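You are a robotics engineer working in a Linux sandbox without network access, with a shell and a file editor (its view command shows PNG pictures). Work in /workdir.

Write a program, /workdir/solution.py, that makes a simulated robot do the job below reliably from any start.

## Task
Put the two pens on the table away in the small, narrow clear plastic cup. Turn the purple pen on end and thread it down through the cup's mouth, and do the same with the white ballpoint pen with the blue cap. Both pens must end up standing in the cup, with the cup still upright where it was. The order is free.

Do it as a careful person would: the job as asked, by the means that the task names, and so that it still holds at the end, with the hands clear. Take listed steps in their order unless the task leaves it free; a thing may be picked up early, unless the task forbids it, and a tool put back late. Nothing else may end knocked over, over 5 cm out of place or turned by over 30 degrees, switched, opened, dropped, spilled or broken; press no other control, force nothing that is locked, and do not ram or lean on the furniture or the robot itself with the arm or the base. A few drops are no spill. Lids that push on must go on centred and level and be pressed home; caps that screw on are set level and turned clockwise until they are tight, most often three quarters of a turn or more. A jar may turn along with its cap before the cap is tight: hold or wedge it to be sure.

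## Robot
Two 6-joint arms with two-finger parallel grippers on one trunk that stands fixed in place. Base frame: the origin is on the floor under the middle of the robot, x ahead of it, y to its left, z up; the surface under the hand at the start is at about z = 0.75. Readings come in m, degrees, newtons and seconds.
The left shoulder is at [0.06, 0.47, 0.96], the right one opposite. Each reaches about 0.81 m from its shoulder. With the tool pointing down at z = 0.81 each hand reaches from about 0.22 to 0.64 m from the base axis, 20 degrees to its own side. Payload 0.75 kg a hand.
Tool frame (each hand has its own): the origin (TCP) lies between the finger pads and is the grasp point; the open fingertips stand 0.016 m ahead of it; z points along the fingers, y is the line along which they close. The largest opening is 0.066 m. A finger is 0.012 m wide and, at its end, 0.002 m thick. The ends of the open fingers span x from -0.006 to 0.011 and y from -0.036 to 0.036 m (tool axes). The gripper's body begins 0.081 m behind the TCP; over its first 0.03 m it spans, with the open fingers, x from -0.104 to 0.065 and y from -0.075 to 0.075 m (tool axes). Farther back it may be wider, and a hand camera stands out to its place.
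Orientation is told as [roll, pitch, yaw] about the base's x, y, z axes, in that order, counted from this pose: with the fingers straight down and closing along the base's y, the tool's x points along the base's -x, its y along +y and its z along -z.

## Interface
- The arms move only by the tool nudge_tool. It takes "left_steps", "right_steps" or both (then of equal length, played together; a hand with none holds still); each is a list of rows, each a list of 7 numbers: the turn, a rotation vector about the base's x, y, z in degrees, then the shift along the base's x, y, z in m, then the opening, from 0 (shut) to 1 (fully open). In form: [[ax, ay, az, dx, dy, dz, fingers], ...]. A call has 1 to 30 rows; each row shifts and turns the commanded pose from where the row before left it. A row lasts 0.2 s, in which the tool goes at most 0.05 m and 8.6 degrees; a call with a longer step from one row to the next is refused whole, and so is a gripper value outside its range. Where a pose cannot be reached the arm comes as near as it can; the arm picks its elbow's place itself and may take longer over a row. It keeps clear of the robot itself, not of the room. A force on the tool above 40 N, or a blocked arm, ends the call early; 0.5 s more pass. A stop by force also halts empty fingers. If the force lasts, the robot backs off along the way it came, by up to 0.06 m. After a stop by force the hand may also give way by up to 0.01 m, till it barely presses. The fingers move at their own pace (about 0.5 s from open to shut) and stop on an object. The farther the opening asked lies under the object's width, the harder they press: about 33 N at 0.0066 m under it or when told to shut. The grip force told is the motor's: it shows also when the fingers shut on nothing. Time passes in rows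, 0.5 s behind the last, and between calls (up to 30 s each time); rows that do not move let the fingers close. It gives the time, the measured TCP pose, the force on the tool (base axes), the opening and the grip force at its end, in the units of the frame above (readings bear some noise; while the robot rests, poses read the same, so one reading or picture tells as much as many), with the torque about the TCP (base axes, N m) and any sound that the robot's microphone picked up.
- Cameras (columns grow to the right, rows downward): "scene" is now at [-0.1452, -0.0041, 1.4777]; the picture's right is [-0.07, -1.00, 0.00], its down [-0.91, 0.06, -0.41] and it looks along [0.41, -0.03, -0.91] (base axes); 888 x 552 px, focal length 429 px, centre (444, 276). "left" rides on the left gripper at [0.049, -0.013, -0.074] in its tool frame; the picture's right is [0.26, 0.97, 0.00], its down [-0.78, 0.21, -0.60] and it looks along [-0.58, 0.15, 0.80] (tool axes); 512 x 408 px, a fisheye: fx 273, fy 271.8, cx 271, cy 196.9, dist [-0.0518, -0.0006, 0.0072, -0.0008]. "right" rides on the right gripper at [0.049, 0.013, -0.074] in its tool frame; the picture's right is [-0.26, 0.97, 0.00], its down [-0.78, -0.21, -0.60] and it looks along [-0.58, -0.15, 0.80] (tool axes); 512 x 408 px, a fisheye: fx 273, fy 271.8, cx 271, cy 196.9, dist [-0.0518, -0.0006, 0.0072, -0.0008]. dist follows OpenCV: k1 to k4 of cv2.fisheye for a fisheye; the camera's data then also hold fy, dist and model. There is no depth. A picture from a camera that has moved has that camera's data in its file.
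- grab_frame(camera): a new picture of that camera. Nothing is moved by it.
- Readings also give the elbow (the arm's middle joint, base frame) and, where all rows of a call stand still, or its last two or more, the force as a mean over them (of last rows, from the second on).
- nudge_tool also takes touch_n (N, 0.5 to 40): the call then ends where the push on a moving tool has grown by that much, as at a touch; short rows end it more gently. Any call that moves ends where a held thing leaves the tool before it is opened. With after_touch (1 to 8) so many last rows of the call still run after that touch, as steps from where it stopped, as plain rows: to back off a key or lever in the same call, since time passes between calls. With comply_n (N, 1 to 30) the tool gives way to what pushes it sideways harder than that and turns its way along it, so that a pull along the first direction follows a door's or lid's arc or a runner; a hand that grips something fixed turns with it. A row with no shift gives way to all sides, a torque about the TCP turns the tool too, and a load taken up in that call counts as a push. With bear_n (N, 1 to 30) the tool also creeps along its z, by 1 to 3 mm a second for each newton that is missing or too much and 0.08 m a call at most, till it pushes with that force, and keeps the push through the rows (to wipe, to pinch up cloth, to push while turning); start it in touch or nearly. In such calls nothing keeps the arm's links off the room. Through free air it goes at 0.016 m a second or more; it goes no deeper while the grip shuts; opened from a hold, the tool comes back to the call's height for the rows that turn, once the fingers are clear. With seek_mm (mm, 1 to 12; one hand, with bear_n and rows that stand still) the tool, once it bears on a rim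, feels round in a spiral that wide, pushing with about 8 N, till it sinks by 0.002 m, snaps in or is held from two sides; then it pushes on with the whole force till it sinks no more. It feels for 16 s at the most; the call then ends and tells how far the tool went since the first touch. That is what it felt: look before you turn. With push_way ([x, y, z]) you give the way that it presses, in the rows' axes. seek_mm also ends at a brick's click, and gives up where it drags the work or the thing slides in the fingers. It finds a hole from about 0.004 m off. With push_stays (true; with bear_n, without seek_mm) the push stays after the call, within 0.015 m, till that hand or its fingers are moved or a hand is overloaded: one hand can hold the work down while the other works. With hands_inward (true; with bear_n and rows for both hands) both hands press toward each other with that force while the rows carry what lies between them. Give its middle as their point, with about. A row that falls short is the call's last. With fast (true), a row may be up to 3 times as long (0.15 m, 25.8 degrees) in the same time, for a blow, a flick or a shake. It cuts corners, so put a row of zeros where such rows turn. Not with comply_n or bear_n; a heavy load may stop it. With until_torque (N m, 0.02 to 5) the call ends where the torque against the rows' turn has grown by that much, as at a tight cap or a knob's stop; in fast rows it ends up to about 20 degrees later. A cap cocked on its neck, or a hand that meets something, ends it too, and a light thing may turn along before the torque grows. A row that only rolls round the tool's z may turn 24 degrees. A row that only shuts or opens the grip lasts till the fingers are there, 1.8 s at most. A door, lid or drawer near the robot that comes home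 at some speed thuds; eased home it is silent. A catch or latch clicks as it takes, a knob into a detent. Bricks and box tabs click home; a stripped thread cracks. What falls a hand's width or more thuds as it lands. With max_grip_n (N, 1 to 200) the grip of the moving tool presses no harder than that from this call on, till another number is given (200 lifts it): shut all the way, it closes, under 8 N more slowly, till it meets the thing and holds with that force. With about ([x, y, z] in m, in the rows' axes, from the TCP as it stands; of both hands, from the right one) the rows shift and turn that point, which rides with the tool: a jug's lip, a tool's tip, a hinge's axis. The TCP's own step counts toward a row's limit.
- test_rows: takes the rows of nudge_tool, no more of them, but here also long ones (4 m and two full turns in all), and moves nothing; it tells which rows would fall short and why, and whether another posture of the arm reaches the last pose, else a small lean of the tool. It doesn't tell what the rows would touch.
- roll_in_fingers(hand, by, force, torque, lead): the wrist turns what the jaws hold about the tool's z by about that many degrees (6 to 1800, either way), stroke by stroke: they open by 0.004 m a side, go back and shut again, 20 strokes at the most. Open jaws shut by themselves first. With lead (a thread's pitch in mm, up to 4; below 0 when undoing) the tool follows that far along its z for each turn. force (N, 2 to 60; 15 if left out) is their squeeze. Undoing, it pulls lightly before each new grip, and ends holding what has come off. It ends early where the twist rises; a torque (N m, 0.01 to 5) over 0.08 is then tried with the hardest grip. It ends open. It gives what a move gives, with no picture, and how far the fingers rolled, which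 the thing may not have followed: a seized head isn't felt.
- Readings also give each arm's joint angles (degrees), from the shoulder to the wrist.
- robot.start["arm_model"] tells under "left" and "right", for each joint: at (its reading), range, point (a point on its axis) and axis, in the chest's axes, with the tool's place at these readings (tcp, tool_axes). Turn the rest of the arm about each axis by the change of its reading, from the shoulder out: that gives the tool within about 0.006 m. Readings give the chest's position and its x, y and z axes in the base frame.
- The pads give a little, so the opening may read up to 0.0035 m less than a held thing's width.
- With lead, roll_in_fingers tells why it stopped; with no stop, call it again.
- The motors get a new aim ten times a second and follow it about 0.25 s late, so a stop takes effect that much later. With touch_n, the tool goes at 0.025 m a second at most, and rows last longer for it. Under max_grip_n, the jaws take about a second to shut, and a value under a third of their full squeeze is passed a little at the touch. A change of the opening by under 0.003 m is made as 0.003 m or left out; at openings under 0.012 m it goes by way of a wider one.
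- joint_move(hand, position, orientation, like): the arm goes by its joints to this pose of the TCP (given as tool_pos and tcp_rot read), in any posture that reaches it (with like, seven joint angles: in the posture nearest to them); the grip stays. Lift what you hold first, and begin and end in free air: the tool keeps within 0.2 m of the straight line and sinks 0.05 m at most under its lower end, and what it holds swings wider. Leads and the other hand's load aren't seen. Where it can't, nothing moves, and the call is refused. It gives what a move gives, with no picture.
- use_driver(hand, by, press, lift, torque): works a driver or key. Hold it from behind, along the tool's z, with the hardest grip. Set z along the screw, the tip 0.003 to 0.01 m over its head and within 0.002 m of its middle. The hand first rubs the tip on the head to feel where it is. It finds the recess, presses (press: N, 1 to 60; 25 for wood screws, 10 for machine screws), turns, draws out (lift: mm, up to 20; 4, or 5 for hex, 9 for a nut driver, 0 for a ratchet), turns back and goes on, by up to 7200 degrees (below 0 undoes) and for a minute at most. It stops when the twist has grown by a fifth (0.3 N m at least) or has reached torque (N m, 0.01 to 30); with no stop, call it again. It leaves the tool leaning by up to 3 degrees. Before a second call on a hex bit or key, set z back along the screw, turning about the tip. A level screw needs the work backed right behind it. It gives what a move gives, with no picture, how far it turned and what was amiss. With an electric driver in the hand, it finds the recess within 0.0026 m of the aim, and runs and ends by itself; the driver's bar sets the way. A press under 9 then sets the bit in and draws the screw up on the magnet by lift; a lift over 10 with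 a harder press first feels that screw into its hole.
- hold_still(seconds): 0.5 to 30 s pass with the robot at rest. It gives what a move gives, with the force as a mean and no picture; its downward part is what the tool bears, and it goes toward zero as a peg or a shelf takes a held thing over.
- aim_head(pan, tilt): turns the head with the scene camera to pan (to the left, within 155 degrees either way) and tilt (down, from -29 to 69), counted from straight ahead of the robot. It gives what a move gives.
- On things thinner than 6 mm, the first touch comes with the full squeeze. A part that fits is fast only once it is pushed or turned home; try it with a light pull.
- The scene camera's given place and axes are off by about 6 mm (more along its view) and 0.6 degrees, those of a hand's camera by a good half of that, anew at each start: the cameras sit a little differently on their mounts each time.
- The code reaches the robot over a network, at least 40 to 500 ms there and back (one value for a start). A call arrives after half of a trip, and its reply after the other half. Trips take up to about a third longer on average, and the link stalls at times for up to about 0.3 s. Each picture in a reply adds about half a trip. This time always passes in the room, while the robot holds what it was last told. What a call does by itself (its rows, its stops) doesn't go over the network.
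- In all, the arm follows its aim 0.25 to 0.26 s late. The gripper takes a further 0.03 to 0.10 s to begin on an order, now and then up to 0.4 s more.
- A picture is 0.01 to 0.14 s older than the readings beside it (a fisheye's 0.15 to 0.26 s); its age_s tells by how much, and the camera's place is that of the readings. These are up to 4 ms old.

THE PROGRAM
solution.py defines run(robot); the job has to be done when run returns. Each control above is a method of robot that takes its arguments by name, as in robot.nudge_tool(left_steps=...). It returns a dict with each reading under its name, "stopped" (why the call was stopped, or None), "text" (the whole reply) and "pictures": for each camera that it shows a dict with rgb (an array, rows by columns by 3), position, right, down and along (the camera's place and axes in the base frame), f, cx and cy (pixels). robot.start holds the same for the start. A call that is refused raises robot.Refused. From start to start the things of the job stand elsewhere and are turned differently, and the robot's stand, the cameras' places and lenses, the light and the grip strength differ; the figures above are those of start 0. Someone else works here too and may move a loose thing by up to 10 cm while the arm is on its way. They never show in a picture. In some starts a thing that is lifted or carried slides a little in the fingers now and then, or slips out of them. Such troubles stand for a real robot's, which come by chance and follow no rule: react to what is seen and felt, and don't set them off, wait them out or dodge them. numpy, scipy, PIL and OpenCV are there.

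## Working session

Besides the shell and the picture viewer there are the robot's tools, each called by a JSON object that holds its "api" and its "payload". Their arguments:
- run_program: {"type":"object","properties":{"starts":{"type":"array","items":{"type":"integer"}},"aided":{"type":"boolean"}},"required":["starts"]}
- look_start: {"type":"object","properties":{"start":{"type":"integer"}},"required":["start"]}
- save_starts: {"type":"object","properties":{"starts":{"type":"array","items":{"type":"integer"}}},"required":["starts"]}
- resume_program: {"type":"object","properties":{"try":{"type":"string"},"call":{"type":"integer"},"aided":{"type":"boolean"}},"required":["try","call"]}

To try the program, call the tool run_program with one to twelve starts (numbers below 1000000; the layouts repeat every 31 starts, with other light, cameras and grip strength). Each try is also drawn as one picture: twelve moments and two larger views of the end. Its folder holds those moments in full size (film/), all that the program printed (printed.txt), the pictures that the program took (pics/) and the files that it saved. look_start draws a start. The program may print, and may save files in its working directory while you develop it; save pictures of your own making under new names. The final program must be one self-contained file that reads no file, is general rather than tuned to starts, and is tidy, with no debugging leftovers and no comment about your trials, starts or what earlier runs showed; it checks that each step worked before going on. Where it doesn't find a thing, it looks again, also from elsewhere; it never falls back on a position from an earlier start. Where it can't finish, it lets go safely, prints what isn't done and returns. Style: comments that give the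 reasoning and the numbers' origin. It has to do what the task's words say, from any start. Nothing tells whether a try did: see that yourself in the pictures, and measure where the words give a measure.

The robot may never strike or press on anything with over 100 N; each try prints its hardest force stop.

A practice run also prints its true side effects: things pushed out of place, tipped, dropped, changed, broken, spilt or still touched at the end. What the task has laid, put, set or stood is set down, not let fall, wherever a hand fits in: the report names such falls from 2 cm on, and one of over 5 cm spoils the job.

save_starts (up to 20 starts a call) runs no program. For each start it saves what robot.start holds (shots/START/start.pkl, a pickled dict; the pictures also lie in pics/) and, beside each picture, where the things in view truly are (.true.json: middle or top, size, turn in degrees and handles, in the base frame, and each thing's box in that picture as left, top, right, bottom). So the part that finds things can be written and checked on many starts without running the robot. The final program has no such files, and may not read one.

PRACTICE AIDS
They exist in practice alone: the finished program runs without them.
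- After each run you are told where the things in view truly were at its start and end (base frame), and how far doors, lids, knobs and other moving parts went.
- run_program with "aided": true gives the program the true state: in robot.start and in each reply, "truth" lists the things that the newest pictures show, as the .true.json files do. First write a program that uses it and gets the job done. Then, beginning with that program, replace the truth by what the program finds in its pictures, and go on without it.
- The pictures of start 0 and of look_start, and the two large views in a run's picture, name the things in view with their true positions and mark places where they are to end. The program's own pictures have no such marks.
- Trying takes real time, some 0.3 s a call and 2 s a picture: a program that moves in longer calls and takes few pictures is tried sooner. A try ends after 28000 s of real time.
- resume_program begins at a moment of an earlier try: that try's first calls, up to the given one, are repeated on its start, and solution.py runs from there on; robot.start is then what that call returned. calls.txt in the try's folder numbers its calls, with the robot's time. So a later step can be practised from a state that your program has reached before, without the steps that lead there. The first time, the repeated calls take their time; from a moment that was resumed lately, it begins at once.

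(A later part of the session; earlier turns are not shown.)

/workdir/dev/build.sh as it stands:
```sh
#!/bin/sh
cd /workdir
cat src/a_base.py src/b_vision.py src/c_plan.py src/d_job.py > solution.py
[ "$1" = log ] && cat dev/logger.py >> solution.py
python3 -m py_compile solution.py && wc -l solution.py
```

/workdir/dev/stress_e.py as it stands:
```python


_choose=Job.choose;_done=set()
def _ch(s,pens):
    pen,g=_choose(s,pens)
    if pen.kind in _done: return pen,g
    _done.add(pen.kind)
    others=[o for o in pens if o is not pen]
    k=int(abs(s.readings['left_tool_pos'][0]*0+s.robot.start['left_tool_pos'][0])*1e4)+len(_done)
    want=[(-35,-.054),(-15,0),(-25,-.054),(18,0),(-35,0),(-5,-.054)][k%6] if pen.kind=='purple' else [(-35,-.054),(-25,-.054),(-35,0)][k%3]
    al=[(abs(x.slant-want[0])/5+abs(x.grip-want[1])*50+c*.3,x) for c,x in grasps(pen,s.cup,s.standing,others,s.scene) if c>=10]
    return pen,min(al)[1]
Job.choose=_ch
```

View /workdir/pics/a.png

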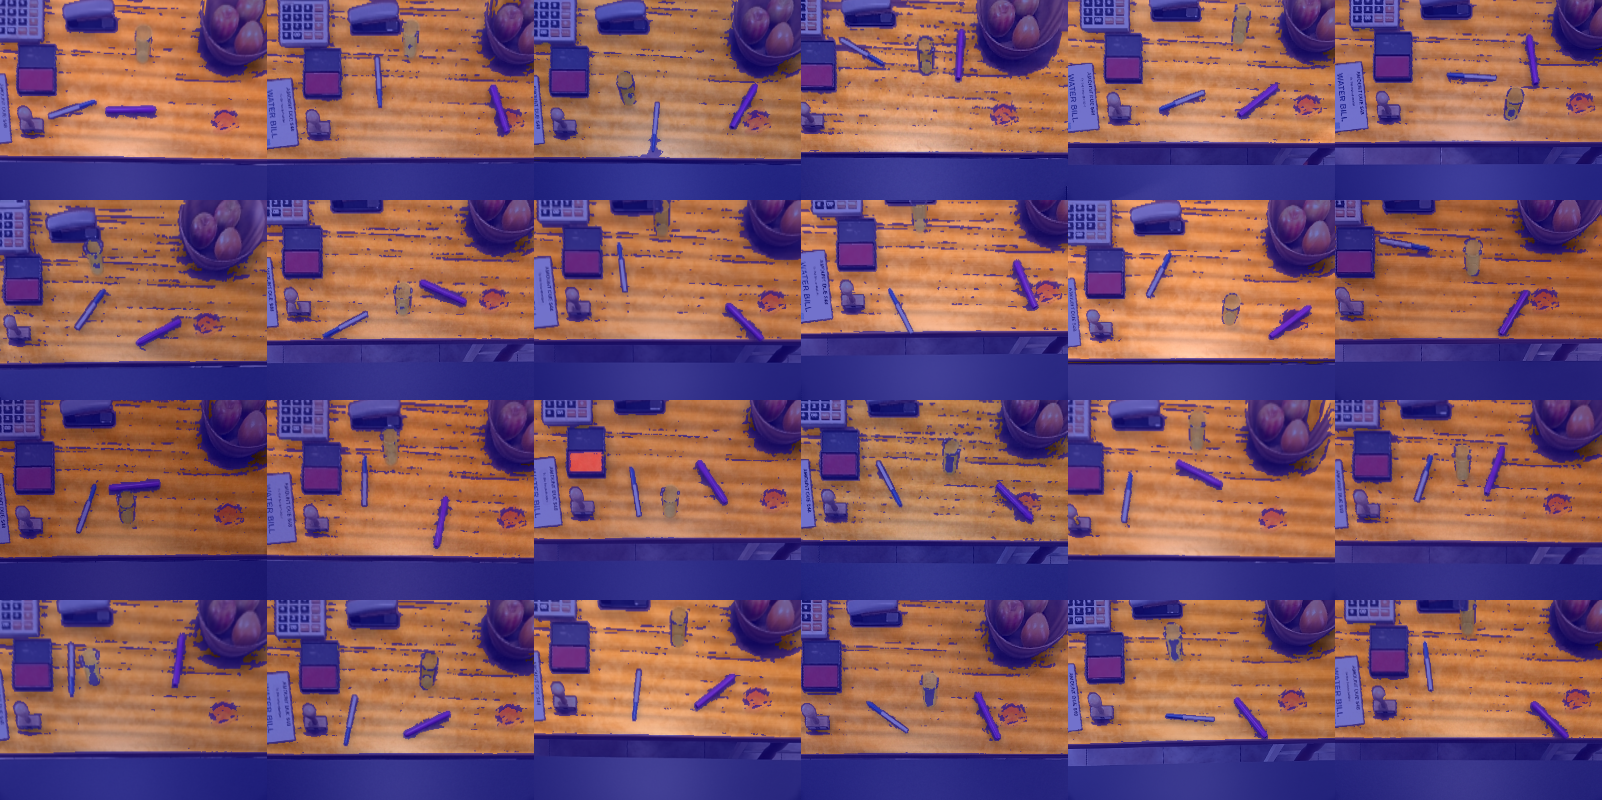

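```bash
cd /workdir && dev/build.sh log && cat dev/stress_e.py >> solution.py && python3 -m py_compile solution.py && cat dev/o.sh
```

```text
1326 solution.py
#!/bin/sh
# o.sh run pattern
grep -E "$2" /workdir/runs/$1/out.txt | sed -e 's/np.float[0-9]*(\([0-9]*\.[0-9][0-9]\?\)[0-9]*)/\1/' -e 's/  */ /g' -e 's/Grasp(cost=//' -e 's/ cup \[.*//' -e 's/Starting this step anew//' | cut -c1-150
```

{"api": "run_program", "payload": {"starts": [2,9,24,51,57,127], "aided": true}}

```text
start 2: the program ran to its end; ended at 368 s after 194 calls; force stops 0; side effects: none; picture: runs/017_start2/film.png
truly, at the start (base frame, m): gel pen middle [0.446, -0.136, 0.757], turned 123.0 degrees; water measure middle [0.364, -0.009, 0.788], turned 138.0 degrees; ballpoint pen middle [0.42, 0.094, 0.755], turned -81.0 degrees; PAID stamp middle [0.37, 0.25, 0.789], turned -90.0 degrees; ink pad middle [0.54, 0.24, 0.758], turned -90.0 degrees; water bill envelope middle [0.42, 0.38, 0.752], turned 96.0 degrees; calculator TOTAL key middle [0.643, 0.247, 0.768], slid to -0.0 (shut 0.0, open 0.002); stapler arm middle [0.68, 0.081, 0.791], turned to -0.0 degrees (shut 0.0, open 9.0); calculator TIMES key middle [0.643, 0.279, 0.768], slid to -0.0 (shut 0.0, open 0.002); orange middle [0.603, -0.375, 0.788]
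truly, at the end (base frame, m): gel pen middle [0.367, -0.013, 0.826], turned -170.0 degrees; water measure middle [0.364, -0.009, 0.788], turned 138.0 degrees; ballpoint pen middle [0.366, -0.001, 0.826], turned 172.0 degrees; junk mail envelope middle [0.43, 0.52, 0.76], turned 94.0 degrees; junk mail envelope middle [0.43, 0.52, 0.756], turned 91.0 degrees; junk mail envelope middle [0.43, 0.52, 0.752], turned 88.0 degrees; water bill envelope middle [0.42, 0.38, 0.752], turned 96.0 degrees; PAID stamp middle [0.37, 0.25, 0.789], turned -90.0 degrees; junk mail envelope middle [0.43, 0.65, 0.76], turned 94.0 degrees; junk mail envelope middle [0.43, 0.65, 0.756], turned 91.0 degrees; junk mail envelope middle [0.43, 0.65, 0.752], turned 88.0 degrees; orange middle [0.603, -0.375, 0.788]; ink pad middle [0.54, 0.24, 0.758], turned -90.0 degrees; calculator 0 key middle [0.643, 0.343, 0.768], slid to -0.0 (shut 0.0, open 0.002); fruit bowl middle [0.65, -0.35, 0.786], turned 90.0 degrees; apple middle [0.65, -0.303, 0.788], turned 90.0 degrees
truly, parts that move: calculator TOTAL key slides from 0 (shut) to 2 (open) mm: -0 at the start, -0 to -0 on the way, -0 at the end; stapler arm turns from 0 (shut) to 9 (open) degrees: -0 at the start, -0 to -0 on the way, -0 at the end; calculator TIMES key slides from 0 (shut) to 2 (open) mm: -0 at the start, -0 to -0 on the way, -0 at the end; calculator 0 key slides from 0 (shut) to 2 (open) mm: -0 at the start, -0 to -0 on the way, -0 at the end; calculator 00 key slides from 0 (shut) to 2 (open) mm: -0 at the start, -0 to -0 on the way, -0 at the end; calculator 1 key slides from 0 (shut) to 2 (open) mm: -0 at the start, -0 to -0 on the way, -0 at the end; calculator PLUS key slides from 0 (shut) to 2 (open) mm: -0 at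 the start, -0 to -0 on the way, -0 at the end; calculator 3 key slides from 0 (shut) to 2 (open) mm: -0 at the start, -0 to -0 on the way, -0 at the end
194 The purple pen stands in the cup.
194 The white pen stands in the cup.

start 9: the program ran to its end; ended at 316 s after 198 calls; force stops 0; side effects: none; picture: runs/017_start9/film.png
truly, at the start (base frame, m): gel pen middle [0.559, -0.208, 0.757], turned 40.0 degrees; water measure middle [0.579, 0.028, 0.788], turned 176.0 degrees; ballpoint pen middle [0.426, 0.24, 0.755], turned 51.0 degrees; PAID stamp middle [0.47, 0.35, 0.789], turned -90.0 degrees; ink pad middle [0.64, 0.34, 0.758], turned -90.0 degrees
truly, at the end (base frame, m): gel pen middle [0.579, 0.024, 0.826], turned -32.0 degrees; water measure middle [0.579, 0.028, 0.788], turned 176.0 degrees; ballpoint pen middle [0.586, 0.038, 0.826], turned -153.0 degrees; PAID stamp middle [0.47, 0.35, 0.789], turned -90.0 degrees; water bill envelope middle [0.52, 0.48, 0.752], turned 96.0 degrees; junk mail envelope middle [0.53, 0.62, 0.76], turned 94.0 degrees; junk mail envelope middle [0.53, 0.62, 0.756], turned 91.0 degrees; junk mail envelope middle [0.53, 0.62, 0.752], turned 88.0 degrees; ink pad middle [0.64, 0.34, 0.758], turned -90.0 degrees; junk mail envelope middle [0.53, 0.75, 0.76], turned 94.0 degrees; junk mail envelope middle [0.53, 0.75, 0.756], turned 91.0 degrees; junk mail envelope middle [0.53, 0.75, 0.752], turned 88.0 degrees
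truly, parts that move: calculator TOTAL key slides from 0 (shut) to 2 (open) mm: -0 at the start, -0 to -0 on the way, -0 at the end; calculator TIMES key slides from 0 (shut) to 2 (open) mm: -0 at the start, -0 to -0 on the way, -0 at the end; calculator 00 key slides from 0 (shut) to 2 (open) mm: -0 at the start, -0 to -0 on the way, -0 at the end; calculator PLUS key slides from 0 (shut) to 2 (open) mm: -0 at the start, -0 to -0 on the way, -0 at the end; calculator 0 key slides from 0 (shut) to 2 (open) mm: -0 at the start, -0 to -0 on the way, -0 at the end; calculator 3 key slides from 0 (shut) to 2 (open) mm: -0 at the start, -0 to -0 on the way, -0 at the end; stapler arm turns from 0 (shut) to 9 (open) degrees: -0 at the start, -0 to -0 on the way, -0 at the end; calculator 2 key slides from 0 (shut) to 2 (open) mm: -0 at the start, -0 to -0 on the way, -0 at the end
198 The purple pen stands in the cup.
198 The white pen stands in the cup.

start 24: the program ran to its end; ended at 332 s after 197 calls; force stops 0; side effects: none; picture: runs/017_start24/film.png
truly, at the start (base frame, m): gel pen middle [0.512, -0.08, 0.757], turned 73.0 degrees; water measure middle [0.364, -0.075, 0.788], turned -110.0 degrees; ballpoint pen middle [0.476, 0.079, 0.755], turned 60.0 degrees; orange middle [0.553, -0.325, 0.788]; apple middle [0.6, -0.253, 0.788], turned 90.0 degrees; PAID stamp middle [0.32, 0.3, 0.789], turned -90.0 degrees; fruit bowl middle [0.6, -0.3, 0.786], turned 90.0 degrees; apple middle [0.641, -0.324, 0.788], turned -170.0 degrees; ink pad middle [0.49, 0.29, 0.758], turned -90.0 degrees
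truly, at the end (base frame, m): gel pen middle [0.361, -0.074, 0.826], turned -5.0 degrees; water measure middle [0.364, -0.075, 0.788], turned -110.0 degrees; ballpoint pen middle [0.363, -0.086, 0.826], turned 176.0 degrees; water bill envelope middle [0.37, 0.43, 0.752], turned 96.0 degrees; junk mail envelope middle [0.38, 0.57, 0.76], turned 94.0 degrees; junk mail envelope middle [0.38, 0.57, 0.756], turned 91.0 degrees; junk mail envelope middle [0.38, 0.57, 0.752], turned 88.0 degrees; PAID stamp middle [0.32, 0.3, 0.789], turned -90.0 degrees; junk mail envelope middle [0.38, 0.7, 0.76], turned 94.0 degrees; junk mail envelope middle [0.38, 0.7, 0.756], turned 91.0 degrees; ink pad middle [0.49, 0.29, 0.758], turned -90.0 degrees; junk mail envelope middle [0.38, 0.7, 0.752], turned 88.0 degrees; orange middle [0.553, -0.325, 0.788]; calculator 0 key middle [0.593, 0.393, 0.768], slid to -0.0 (shut 0.0, open 0.002); calculator 00 key middle [0.593, 0.361, 0.768], slid to -0.0 (shut 0.0, open 0.002); calculator TIMES key middle [0.593, 0.329, 0.768], slid to -0.0 (shut 0.0, open 0.002)
truly, parts that move: calculator 0 key slides from 0 (shut) to 2 (open) mm: -0 at the start, -0 to -0 on the way, -0 at the end; calculator 00 key slides from 0 (shut) to 2 (open) mm: -0 at the start, -0 to -0 on the way, -0 at the end; calculator TIMES key slides from 0 (shut) to 2 (open) mm: -0 at the start, -0 to -0 on the way, -0 at the end; stapler arm turns from 0 (shut) to 9 (open) degrees: -0 at the start, -0 to -0 on the way, -0 at the end; calculator TOTAL key slides from 0 (shut) to 2 (open) mm: -0 at the start, -0 to -0 on the way, -0 at the end; calculator PLUS key slides from 0 (shut) to 2 (open) mm: -0 at the start, -0 to -0 on the way, -0 at the end; calculator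 MINUS key slides from 0 (shut) to 2 (open) mm: -0 at the start, -0 to -0 on the way, -0 at the end; calculator 3 key slides from 0 (shut) to 2 (open) mm: -0 at the start, -0 to -0 on the way, -0 at the end
197 The purple pen stands in the cup.
197 The white pen stands in the cup.

start 51: the program ran to its end; ended at 322 s after 200 calls; force stops 0; side effects: none; picture: runs/017_start51/film.png
truly, at the start (base frame, m): gel pen middle [0.523, -0.089, 0.757], turned -94.0 degrees; water measure middle [0.489, 0.012, 0.788], turned 24.0 degrees; ballpoint pen middle [0.531, 0.204, 0.755], turned 150.0 degrees; PAID stamp middle [0.32, 0.35, 0.789], turned -90.0 degrees; ink pad middle [0.49, 0.34, 0.758], turned -90.0 degrees; stapler arm middle [0.63, 0.182, 0.791], turned to -0.0 degrees (shut 0.0, open 9.0); stapler middle [0.63, 0.18, 0.766], turned 90.0 degrees; calculator TOTAL key middle [0.593, 0.347, 0.768], slid to -0.0 (shut 0.0, open 0.002); orange middle [0.553, -0.275, 0.788]; water bill envelope middle [0.37, 0.48, 0.752], turned 96.0 degrees; calculator TIMES key middle [0.593, 0.379, 0.768], slid to -0.0 (shut 0.0, open 0.002); calculator PLUS key middle [0.62, 0.347, 0.768], slid to -0.0 (shut 0.0, open 0.002); apple middle [0.6, -0.203, 0.788], turned 90.0 degrees; calculator 3 key middle [0.62, 0.379, 0.768], slid to -0.0 (shut 0.0, open 0.002)
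truly, at the end (base frame, m): gel pen middle [0.487, 0.008, 0.826], turned 137.0 degrees; water measure middle [0.489, 0.012, 0.788], turned 24.0 degrees; ballpoint pen middle [0.497, 0.026, 0.827], turned 84.0 degrees; water bill envelope middle [0.37, 0.48, 0.752], turned 96.0 degrees; PAID stamp middle [0.32, 0.35, 0.789], turned -90.0 degrees; junk mail envelope middle [0.38, 0.62, 0.76], turned 94.0 degrees; junk mail envelope middle [0.38, 0.62, 0.756], turned 91.0 degrees; junk mail envelope middle [0.38, 0.62, 0.752], turned 88.0 degrees; ink pad middle [0.49, 0.34, 0.758], turned -90.0 degrees; calculator 0 key middle [0.593, 0.443, 0.768], slid to -0.0 (shut 0.0, open 0.002); calculator 00 key middle [0.593, 0.411, 0.768], slid to -0.0 (shut 0.0, open 0.002); calculator TIMES key middle [0.593, 0.379, 0.768], slid to -0.0 (shut 0.0, open 0.002); orange middle [0.553, -0.275, 0.788]; calculator TOTAL key middle [0.593, 0.347, 0.768], slid to -0.0 (shut 0.0, open 0.002); calculator 1 key middle [0.62, 0.443, 0.768], slid to -0.0 (shut 0.0, open 0.002); calculator 2 key middle [0.62, 0.411, 0.768], slid to -0.0 (shut 0.0, open 0.002)
truly, parts that move: stapler arm turns from 0 (shut) to 9 (open) degrees: -0 at the start, -0 to -0 on the way, -0 at the end; calculator TOTAL key slides from 0 (shut) to 2 (open) mm: -0 at the start, -0 to -0 on the way, -0 at the end; calculator TIMES key slides from 0 (shut) to 2 (open) mm: -0 at the start, -0 to -0 on the way, -0 at the end; calculator PLUS key slides from 0 (shut) to 2 (open) mm: -0 at the start, -0 to -0 on the way, -0 at the end; calculator 3 key slides from 0 (shut) to 2 (open) mm: -0 at the start, -0 to -0 on the way, -0 at the end; calculator 00 key slides from 0 (shut) to 2 (open) mm: -0 at the start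, -0 to -0 on the way, -0 at the end; calculator 0 key slides from 0 (shut) to 2 (open) mm: -0 at the start, -0 to -0 on the way, -0 at the end; calculator 1 key slides from 0 (shut) to 2 (open) mm: -0 at the start, -0 to -0 on the way, -0 at the end
200 The purple pen stands in the cup.
200 The white pen stands in the cup.

start 57: the program ran to its end; ended at 315 s after 190 calls; force stops 0; side effects: none; picture: runs/017_start57/film.png
truly, at the start (base frame, m): gel pen middle [0.417, -0.123, 0.757], turned -25.0 degrees; water measure middle [0.372, -0.005, 0.788], turned 100.0 degrees; ballpoint pen middle [0.324, 0.166, 0.755], turned 27.0 degrees; PAID stamp middle [0.37, 0.3, 0.789], turned -90.0 degrees; ink pad middle [0.54, 0.29, 0.758], turned -90.0 degrees; water bill envelope middle [0.42, 0.43, 0.752], turned 96.0 degrees; stapler arm middle [0.68, 0.132, 0.791], turned to -0.0 degrees (shut 0.0, open 9.0); orange middle [0.603, -0.325, 0.788]; apple middle [0.65, -0.253, 0.788], turned 90.0 degrees; calculator TOTAL key middle [0.643, 0.297, 0.768], slid to -0.0 (shut 0.0, open 0.002); stapler middle [0.68, 0.13, 0.766], turned 90.0 degrees; calculator TIMES key middle [0.643, 0.329, 0.768], slid to -0.0 (shut 0.0, open 0.002); calculator PLUS key middle [0.67, 0.297, 0.768], slid to -0.0 (shut 0.0, open 0.002)
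truly, at the end (base frame, m): gel pen middle [0.37, -0.007, 0.826], turned -152.0 degrees; water measure middle [0.372, -0.005, 0.788], turned 100.0 degrees; ballpoint pen middle [0.372, 0.006, 0.826], turned 121.0 degrees; water bill envelope middle [0.42, 0.43, 0.752], turned 96.0 degrees; junk mail envelope middle [0.43, 0.57, 0.76], turned 94.0 degrees; PAID stamp middle [0.37, 0.3, 0.789], turned -90.0 degrees; junk mail envelope middle [0.43, 0.57, 0.756], turned 91.0 degrees; junk mail envelope middle [0.43, 0.57, 0.752], turned 88.0 degrees; junk mail envelope middle [0.43, 0.7, 0.76], turned 94.0 degrees; junk mail envelope middle [0.43, 0.7, 0.756], turned 91.0 degrees; junk mail envelope middle [0.43, 0.7, 0.752], turned 88.0 degrees; ink pad middle [0.54, 0.29, 0.758], turned -90.0 degrees; orange middle [0.603, -0.325, 0.788]; calculator 0 key middle [0.643, 0.393, 0.768], slid to -0.0 (shut 0.0, open 0.002); calculator 00 key middle [0.643, 0.361, 0.768], slid to -0.0 (shut 0.0, open 0.002); calculator TIMES key middle [0.643, 0.329, 0.768], slid to -0.0 (shut 0.0, open 0.002)
truly, parts that move: stapler arm turns from 0 (shut) to 9 (open) degrees: -0 at the start, -0 to -0 on the way, -0 at the end; calculator TOTAL key slides from 0 (shut) to 2 (open) mm: -0 at the start, -0 to -0 on the way, -0 at the end; calculator TIMES key slides from 0 (shut) to 2 (open) mm: -0 at the start, -0 to -0 on the way, -0 at the end; calculator PLUS key slides from 0 (shut) to 2 (open) mm: -0 at the start, -0 to -0 on the way, -0 at the end; calculator 0 key slides from 0 (shut) to 2 (open) mm: -0 at the start, -0 to -0 on the way, -0 at the end; calculator 00 key slides from 0 (shut) to 2 (open) mm: -0 at the start, -0 to -0 on the way, -0 at the end; calculator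 3 key slides from 0 (shut) to 2 (open) mm: -0 at the start, -0 to -0 on the way, -0 at the end; calculator MINUS key slides from 0 (shut) to 2 (open) mm: -0 at the start, -0 to -0 on the way, -0 at the end
190 The purple pen stands in the cup.
190 The white pen stands in the cup.

start 127: the program ran to its end; ended at 344 s after 204 calls; force stops 0; side effects: none; picture: runs/017_start127/film.png
truly, at the start (base frame, m): gel pen middle [0.397, -0.237, 0.757], turned 134.0 degrees; water measure middle [0.503, -0.042, 0.788], turned 169.0 degrees; ballpoint pen middle [0.452, 0.141, 0.755], turned 118.0 degrees; PAID stamp middle [0.37, 0.3, 0.789], turned -90.0 degrees; ink pad middle [0.54, 0.29, 0.758], turned -90.0 degrees; water bill envelope middle [0.42, 0.43, 0.752], turned 96.0 degrees; orange middle [0.603, -0.325, 0.788]; stapler arm middle [0.68, 0.131, 0.791], turned to -0.0 degrees (shut 0.0, open 9.0); apple middle [0.65, -0.253, 0.788], turned 90.0 degrees
truly, at the end (base frame, m): gel pen middle [0.5, -0.044, 0.826], turned -11.0 degrees; water measure middle [0.503, -0.042, 0.788], turned 169.0 degrees; ballpoint pen middle [0.507, -0.027, 0.827], turned 169.0 degrees; water bill envelope middle [0.42, 0.43, 0.752], turned 96.0 degrees; junk mail envelope middle [0.43, 0.57, 0.76], turned 94.0 degrees; junk mail envelope middle [0.43, 0.57, 0.756], turned 91.0 degrees; PAID stamp middle [0.37, 0.3, 0.789], turned -90.0 degrees; junk mail envelope middle [0.43, 0.57, 0.752], turned 88.0 degrees; junk mail envelope middle [0.43, 0.7, 0.76], turned 94.0 degrees; junk mail envelope middle [0.43, 0.7, 0.756], turned 91.0 degrees; junk mail envelope middle [0.43, 0.7, 0.752], turned 88.0 degrees; ink pad middle [0.54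, 0.29, 0.758], turned -90.0 degrees; orange middle [0.603, -0.325, 0.788]; calculator 0 key middle [0.643, 0.393, 0.768], slid to -0.0 (shut 0.0, open 0.002); calculator 00 key middle [0.643, 0.361, 0.768], slid to -0.0 (shut 0.0, open 0.002); calculator TIMES key middle [0.643, 0.329, 0.768], slid to -0.0 (shut 0.0, open 0.002)
truly, parts that move: stapler arm turns from 0 (shut) to 9 (open) degrees: -0 at the start, -0 to -0 on the way, -0 at the end; calculator 0 key slides from 0 (shut) to 2 (open) mm: -0 at the start, -0 to -0 on the way, -0 at the end; calculator 00 key slides from 0 (shut) to 2 (open) mm: -0 at the start, -0 to -0 on the way, -0 at the end; calculator TIMES key slides from 0 (shut) to 2 (open) mm: -0 at the start, -0 to -0 on the way, -0 at the end; calculator 1 key slides from 0 (shut) to 2 (open) mm: -0 at the start, -0 to -0 on the way, -0 at the end; calculator TOTAL key slides from 0 (shut) to 2 (open) mm: -0 at the start, -0 to -0 on the way, -0 at the end; calculator PLUS key slides from 0 (shut) to 2 (open) mm: -0 at the start, -0 to -0 on the way, -0 at the end; calculator 3 key slides from 0 (shut) to 2 (open) mm: -0 at the start, -0 to -0 on the way, -0 at the end
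204 The purple pen stands in the cup.
204 The white pen stands in the cup.
```

```bash
cd /workdir; for s in 2 9 24 51 57 127; do echo "== $s"; dev/o.sh 017_start$s "pick|gap|hover|PRINT St|STOP" | sed -e 's/Grasp(hand=//' -e 's/end=//;s/slant=//;s/grip=//' | tr '\n' ';' | cut -c1-1100; echo; done; echo; dev/o.sh 016_start138 "." | sed -n 1,32p
```

```text
== 2
[4] pick white [422.5 102.1] 'left', 1, -25, 0);[7] hover white d [ -5.3 -11.8 0. ] turn 0.2 [[0, 87]];[10] hover white d [-0.8 1.3 0. ] turn 0.0 [[33, 87]];[26] gap 0.0092;[44] pick white [427.9 129.6] 'left', -1, 10, 0.054);[47] hover white d [ -6.8 -12.4 0. ] turn 359.3 [[48, 60]];[49] hover white d [-1.2 1.2 -0. ] turn -0.1 [[48, 18]];[61] gap 0.0092;[97] pick purple [ 448.6 -128. ] 'right', 1, 18, 0);[100] hover purple d [ 4.6 -5.9 0. ] turn 2.9 [[141]];[103] hover purple d [-2.1 -0.2 -0. ] turn 0.4 [[141]];[119] gap 0.0155;[139] pick purple [ 343.9 -152.3] 'right', 1, 10, 0.054);[142] hover purple d [-3.6 -9.1 0. ] turn 4.4 [[117]];[144] hover purple d [-3.7 -0.4 0. ] turn 0.1 [[93]];[156] gap 0.0155;

== 9
[4] pick white [417.2 243.5] 'left', 1, -15, -0.054);[7] hover white d [12.7 -6.2 0. ] turn -3.1 [[51, 87]];[10] hover white d [-3.2 -4.6 0. ] turn -0.6 [[54, 87]];[20] gap 0.0091;[40] pick white [488. 174.] 'left', -1, 10, 0.054);[43] hover white d [16.7 -8.1 0. ] turn -2.2 [[48, 63]];[45] hover white d [-3.7 -2.4 -0. ] turn -0.2 [[48, 42]];[60] gap 0.0091;[98] pick purple [ 548.8 -206.2] 'right', 1, -5, -0.054);[101] hover purple d [12.7 -3.6 0. ] turn 1.8 [[147]];[104] hover purple d [ 0.9 -0.9 0. ] turn -0.0 [[147]];[119] gap 0.0156;[140] pick purple [451.8 -39.5] 'right', 1, 10, 0.054);[143] hover purple d [ 8.9 -2.5 0. ] turn 2.1 [[105]];[146] hover purple d [-0.9 0.9 0. ] turn -0.0 [[90]];[158] gap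 0.0156;

== 24
[4] pick purple [525.7 -83.5] 'right', -1, 18, 0);[7] hover purple d [-15.4 -0.3 0. ] turn 1.7 [[141]];[10] hover purple d [0.9 2.1 0. ] turn 0.1 [[141]];[28] gap 0.0156;[52] pick white [486.7 77.5] 'left', 1, -25, -0.054);[55] hover white d [-10.1 0.5 -0. ] turn 2.4 [[51, 87]];[57] hover white d [2.4 6.8 0. ] turn 0.5 [[54, 87]];[66] gap 0.0093;[83] pick white [382.3 70.4] 'left', -1, 10, 0.054);[86] hover white d [-6.7 3.2 0. ] turn 1.8 [[48, 57]];[89] hover white d [ 3.8 5.1 -0. ] turn 0.7 [[48, 39]];[102] gap 0.0093;[138] pick purple [308.9 77.4] 'left', -1, 10, 0.054);[141] hover purple d [-5.1 5.2 0. ] turn 2.9 [[111]];[143] hover purple d [ 5.1 4.2 -0. ] turn 0.8 [[90]];[153] gap 0.0156;

== 51
[4] pick white [541.7 190.5] 'left', 1, -35, 0);[7] hover white d [-6.2 11.6 0. ] turn 0.8 [[0, 87]];[10] hover white d [-3.2 0. 0. ] turn 0.7 [[27, 69]];[23] gap 0.0092;[45] pick white [353.4 -17.7] 'right', 1, 10, 0.054);[48] hover white d [-9.9 16. 0. ] turn -1.7 [[0, 90]];[51] hover white d [0.8 1. 0. ] turn -0.1 [[0, 90]];[65] gap 0.0092;[102] pick purple [ 532.2 -104.2] 'right', 1, -35, -0.054);[105] hover purple d [-6.1 16.8 -0. ] turn -0.1 [[120]];[108] hover purple d [-0.4 -1.5 0. ] turn 0.1 [[147]];[120] gap 0.0155;[141] pick purple [344.5 -9.4] 'right', 1, 10, 0.054);[144] hover purple d [-8.9 14. 0. ] turn -0.2 [[96]];[147] hover purple d [ 1.1 -2.4 -0. ] turn -0.3 [[93]];[160] gap 0.0155;

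== 57
[4] pick white [342. 166.5] 'left', 1, -15, -0.054);[7] hover white d [-18.5 -0.6 -0. ] turn -0.3 [[51, 87]];[10] hover white d [ 2.1 1.7 -0. ] turn 0.3 [[54, 87]];[21] gap 0.008;[39] pick white [445.4 152.2] 'left', -1, 10, 0.054);[42] hover white d [-19.1 -1.7 0. ] turn 359.1 [[48, 81]];[45] hover white d [1.3 1.7 0. ] turn 0.4 [[48, 36]];[57] gap 0.0091;[93] pick purple [ 430. -126.1] 'right', 1, -5, -0.054);[96] hover purple d [-7.3 11.5 0. ] turn 3.2 [[147]];[99] hover purple d [-1.4 -1.8 -0. ] turn -0.2 [[147]];[112] gap 0.0156;[132] pick purple [ 435.4 -167.2] 'right', 1, 10, 0.054);[135] hover purple d [-13.4 1. 0. ] turn 2.8 [[105]];[138] hover purple d [ 0.9 -1.7 -0. ] turn -0.1 [[93]];[151] gap 0.0156;

== 127
[4] pick white [447.7 136.4] 'left', 1, -35, 0);[7] hover white d [2.2 5. 0. ] turn -1.1 [[0, 84]];[10] hover white d [0.5 0.1 0. ] turn 0.4 [[30, 87]];[25] gap 0.0093;[47] pick white [334.6 -11.3] 'right', 1, 10, 0.054);[50] hover white d [6.5 7.4 0. ] turn 0.8 [[0, 90]];[52] hover white d [-0.9 -0.8 0. ] turn 0.0 [[0, 90]];[66] gap 0.0093;[102] pick purple [ 390.4 -237.3] 'right', 1, -35, 0);[105] hover purple d [17.6 3. 0. ] turn 0.3 [[96]];[108] hover purple d [-12.3 -7.1 -0. ] turn 0.3 [[99]];[111] hover purple d [-3. -0.8 -0. ] turn 0.2 [[114]];[123] gap 0.0154;[147] pick purple [338.1 0.3] 'right', 1, 10, 0.054);[150] hover purple d [7.2 6. 0. ] turn 1.6 [[93]];[153] hover purple d [-1. -1.5 0. ] turn 0.2 [[90]];[165] gap 0.0154;


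[4] cup 0.72 [454.3 -78.3] 0.32
[4] pick white [337.9 150.6] 0.18, hand='left', end=1, slant=10)
[6] cup 0.73 [454.2 -78.3] 0.14
[7] hover white d [-2.5 -7.5 0. ] turn -1.7 [[18, 87]]
[10] hover white d [-0.9 1.1 0. ] turn 0.2 [[0, 90]]
[23] gap 0.0091
[25] cup 0.71 [454. -78.2] 0.14
[27] anchor 0.66 [ 5.5 3.8 -1.9] [-1.4 1.4 -0.5]
[30] see_held white tip [ -4.4 23.2 174.3] lean [2.1 1.7] dtip [ 3.4 -6.7 -4.5] [[48, 87], [36, 93]]
[35] see_held white tip [ -6.1 8.9 127.6] lean [-0.4 0.3] dtip [-2.7 -3.4 1.8] [[45, 66]]
[35] PRINT : the white pen is not to be seen in the hand
[41] cup 0.72 [454.1 -78.3] 0.32
[43] cup 0.72 [454.2 -78.2] 0.14
[45] anchor 0.70 [-0.7 -2.1 0.2] [ 0.7 1. -0. ]
[48] see_held white tip [ -2.5 34.7 180.9] lean [1.6 1.5] dtip [-0.2 2.6 2.3] [[45, 84], [36, 81]]
[53] see_held white tip [ -3.3 9.9 127.5] lean [1.8 2.4] dtip [-2.1 -1. -1. ] [[45, 84], [30, 87]]
[57] see_held white tip [ 1.1 -0.9 91.4] lean [1.3 2.5] dtip [-1. -1.5 -0.3] [[45, 87], [33, 87]]
[63] thread white tip [ 0.1 -1.1 62.2] lean [0.1 1.2] dtip [-0.1 -0.3 0.4] [[45, 90], [30, 87]]
[75] find_standing white tip [ 5.9 -4.4 3.5] lean [-0.4 7.6] dtip [ 5.9 -4.4 0. ] [[0, 48], [0, 78]]
[75] find_standing white tip [4.9 5. 3.5] lean [0.4 0.9] dtip [4.9 5. 0. ] [[0, 93], [0, 96]]
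[75] find_standing white tip [ 6.3 -2.7 3.5] lean [-0.9 5.9] dtip [ 3.1 -10.3 0. ] [[0, 48], [0, 78]]
[77] cup 0.73 [453.9 -78.4] 0.32
[77] pick purple [324.3 -78.3] 0.46, hand='right', end=-1, slant=10)
[79] cup 0.26 [388.6 -60.8] 0.14
[80] hover purple d [-8.4 14.1 0. ] turn -3.5 [[132]]
[83] hover purple d [-6.7 -1.8 -0. ] turn 0.2 [[87]]
[97] gap 0.0156
[99] cup 0.74 [453.6 -78.2] 0.14
[101] anchor 0.51 [-1.5 10.8 -0. ] [0.3 0.3 1.3]
[103] find_standing white tip [17.1 -3.9 3.5] lean [-7.7 6.6] dtip [17.1 -3.9 0. ] [[0, 45], [0, 66]]
[103] find_standing white tip [8.7 3.8 3.5] lean [-2.1 1.6] dtip [8.7 3.8 0. ] [[0, 81], [0, 81]]
[103] find_standing white tip [7.9 4.8 3.5] lean [-1.7 1.1] dtip [ 3. -0.2 0. ] [[0, 81], [0, 81]]
```

```bash
cd /workdir && sed -n 1,22p src/c_plan.py && sed -n '/^def grasp_cost/,/^def free_place/p' src/c_plan.py && sed -n '/def choose/,/def pick/p' src/d_job.py && dev/build.sh && awk 'length>120{print FILENAME": "FNR}' solution.py; grep -nE "truth|open\(|pickle|start [0-9]" solution.py; md5sum solution.py
```

```text
# ---------------------------------------------------------------- plans
GRIP_FROM_MIDDLE = 0.054  # 0.018 m under the upper end: the fingers stay 0.05 m over the rim
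PEN_AHEAD = 0.011         # a pen picked off the table lies so far ahead of the TCP
SLANTS = (-35, -25, -15, -5, 0, 5, 10, 18, 28)  # of the fingers; both cameras stay 0.035 m over the table
OPEN_GAP = 0.036          # 0.01 m of play on each side of the thicker pen
HOVER = 0.11              # the fingertips clear the clutter from here
OVER_PENS = 0.18          # over the table: 0.03 m above a pen that stands in the cup
LET_GO = 0.006            # over the cup's floor; the cameras tell heights to about 0.004 m

# Balls (x, y, z, radius; tool axes) round the fingers, the rail, both cameras and the wrist.
HAND_BALLS = np.array([(0, side * y, z, r) for side in (-1, 1) for y, z, r in
                       [(0.019, 0.008, 0.008), (0.025, -0.02, 0.015), (0.033, -0.055, 0.022), (0.052, -0.1, 0.03)]]
                      + [(0, 0, -0.1, 0.035), (0.045, 0, -0.088, 0.026), (-0.08, 0, -0.11, 0.03),
                         (0, 0, -0.15, 0.04), (0, 0, -0.2, 0.04)])

# end * the pen's axis is to point down later; the fingers slant toward that end and take hold grip above the middle.
Grasp = collections.namedtuple("Grasp", "hand end slant grip")


def balls(place, axes, held=None):
def grasp_cost(pen, grasp, cup, standing, others):
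    """What speaks against this grasp: the arm's reach, and the cup or another pen near the hand.

    Costs only rank the choices; 1 is about as bad as a pose at the edge of the arm's reach."""
    place, axes = grasp_pose(pen, grasp)
    cost = max(strain(grasp.hand, place + h * UP, axes) for h in (0, HOVER)) + abs(grasp.slant - 10) / 30
    points, radii = balls(place, axes)
    rooms = [cup_room(*balls(place + h * UP, axes), cup, bool(standing)) for h in (0, 0.035, 0.07, HOVER)]
    rooms += [np.min(segment_distance(points, *other.ends()) - radii) - other.radius + 0.012 for other in others]
    return cost + 2 * max(0, 1 - min(rooms) / 0.045) ** 2 if min(rooms) > 0.004 else np.inf


def grasps(pen, cup, standing, others, view):
    """(cost, grasp) of the ways to pick this pen up, the best first.

    One from which it cannot go into the cup costs 10 more, for the pen then has to be laid down and taken anew.
    That is how a pen is fetched that lies far out, close by the cup, or where the wrist cannot roll round to it."""
    found = []
    for choice in itertools.product(HANDS, (1, -1), SLANTS, (GRIP_FROM_MIDDLE, 0, -GRIP_FROM_MIDDLE)):
        grasp = Grasp(*choice)
        cost = grasp_cost(pen, grasp, cup, standing, others)
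        # The hand's camera looks where the fingers slant to, so most of the pen has to lie on that side.
        if np.isfinite(cost) and grasp.slant * grasp.grip >= 0:
            ways = approaches(pen.kind, grasp, cup, standing, view.position)
            # What is not bare wood under the low parts of the hand may be in its way.
            points, radii = balls(*grasp_pose(pen, grasp))
            under = flat(points[points[:, 2] - radii < CLUTTER]) + TABLE * UP
            under = under[segment_distance(under, *pen.ends()) > 0.016]
            cost += 0.25 * np.sum(1 - sample(view.bare, view.project(under)))
            # With the blue cap down, the end that has to find the mouth is plain to see.
            cost += 0.5 * (pen.kind == "white" and grasp.end < 0)
            found.append((cost + (ways[0][0] if ways else 10), grasp))
    return sorted(found)


def free_place(kind, grasp, cup, standing, others, view):
    def choose(self, pens):
        """The next pen and its grasp.

        The pen that a filled cup would hinder more goes first; else the white one, which the purple one would hide."""
        choices = []
        for pen in pens:
            others = [other for other in pens if other is not pen]
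            now = [(cost + 0.7 * self.failures[pen.kind, grasp.hand, grasp.end], grasp)
                   for cost, grasp in grasps(pen, self.cup, self.standing, others, self.scene)]
            if now:
                cost, grasp = min(now)
                later = grasps(others[0], self.cup, [upright(pen.kind)], [], self.scene) if others else []
                later_cost, later_grasp = min(later, default=(20, grasp))  # 20: worse than any way there is
                choices.append((cost + later_cost + (pen.kind == "purple"), pen, grasp, later_grasp.hand))
        if not choices:
            self.failures["search"] += 1
            raise Trouble("no pen is seen where a hand can take it")
        _, pen, grasp, hand = min(choices, key=lambda choice: choice[0])
        self.next_azimuth = bearing(self.cup - SHOULDER[hand]) + MIRROR[hand] * 22
        return pen, grasp

    def pick(self, pen, grasp):
1276 solution.py
966e36efdfa54d003d4d8c64dd6fb5eb  solution.py
```

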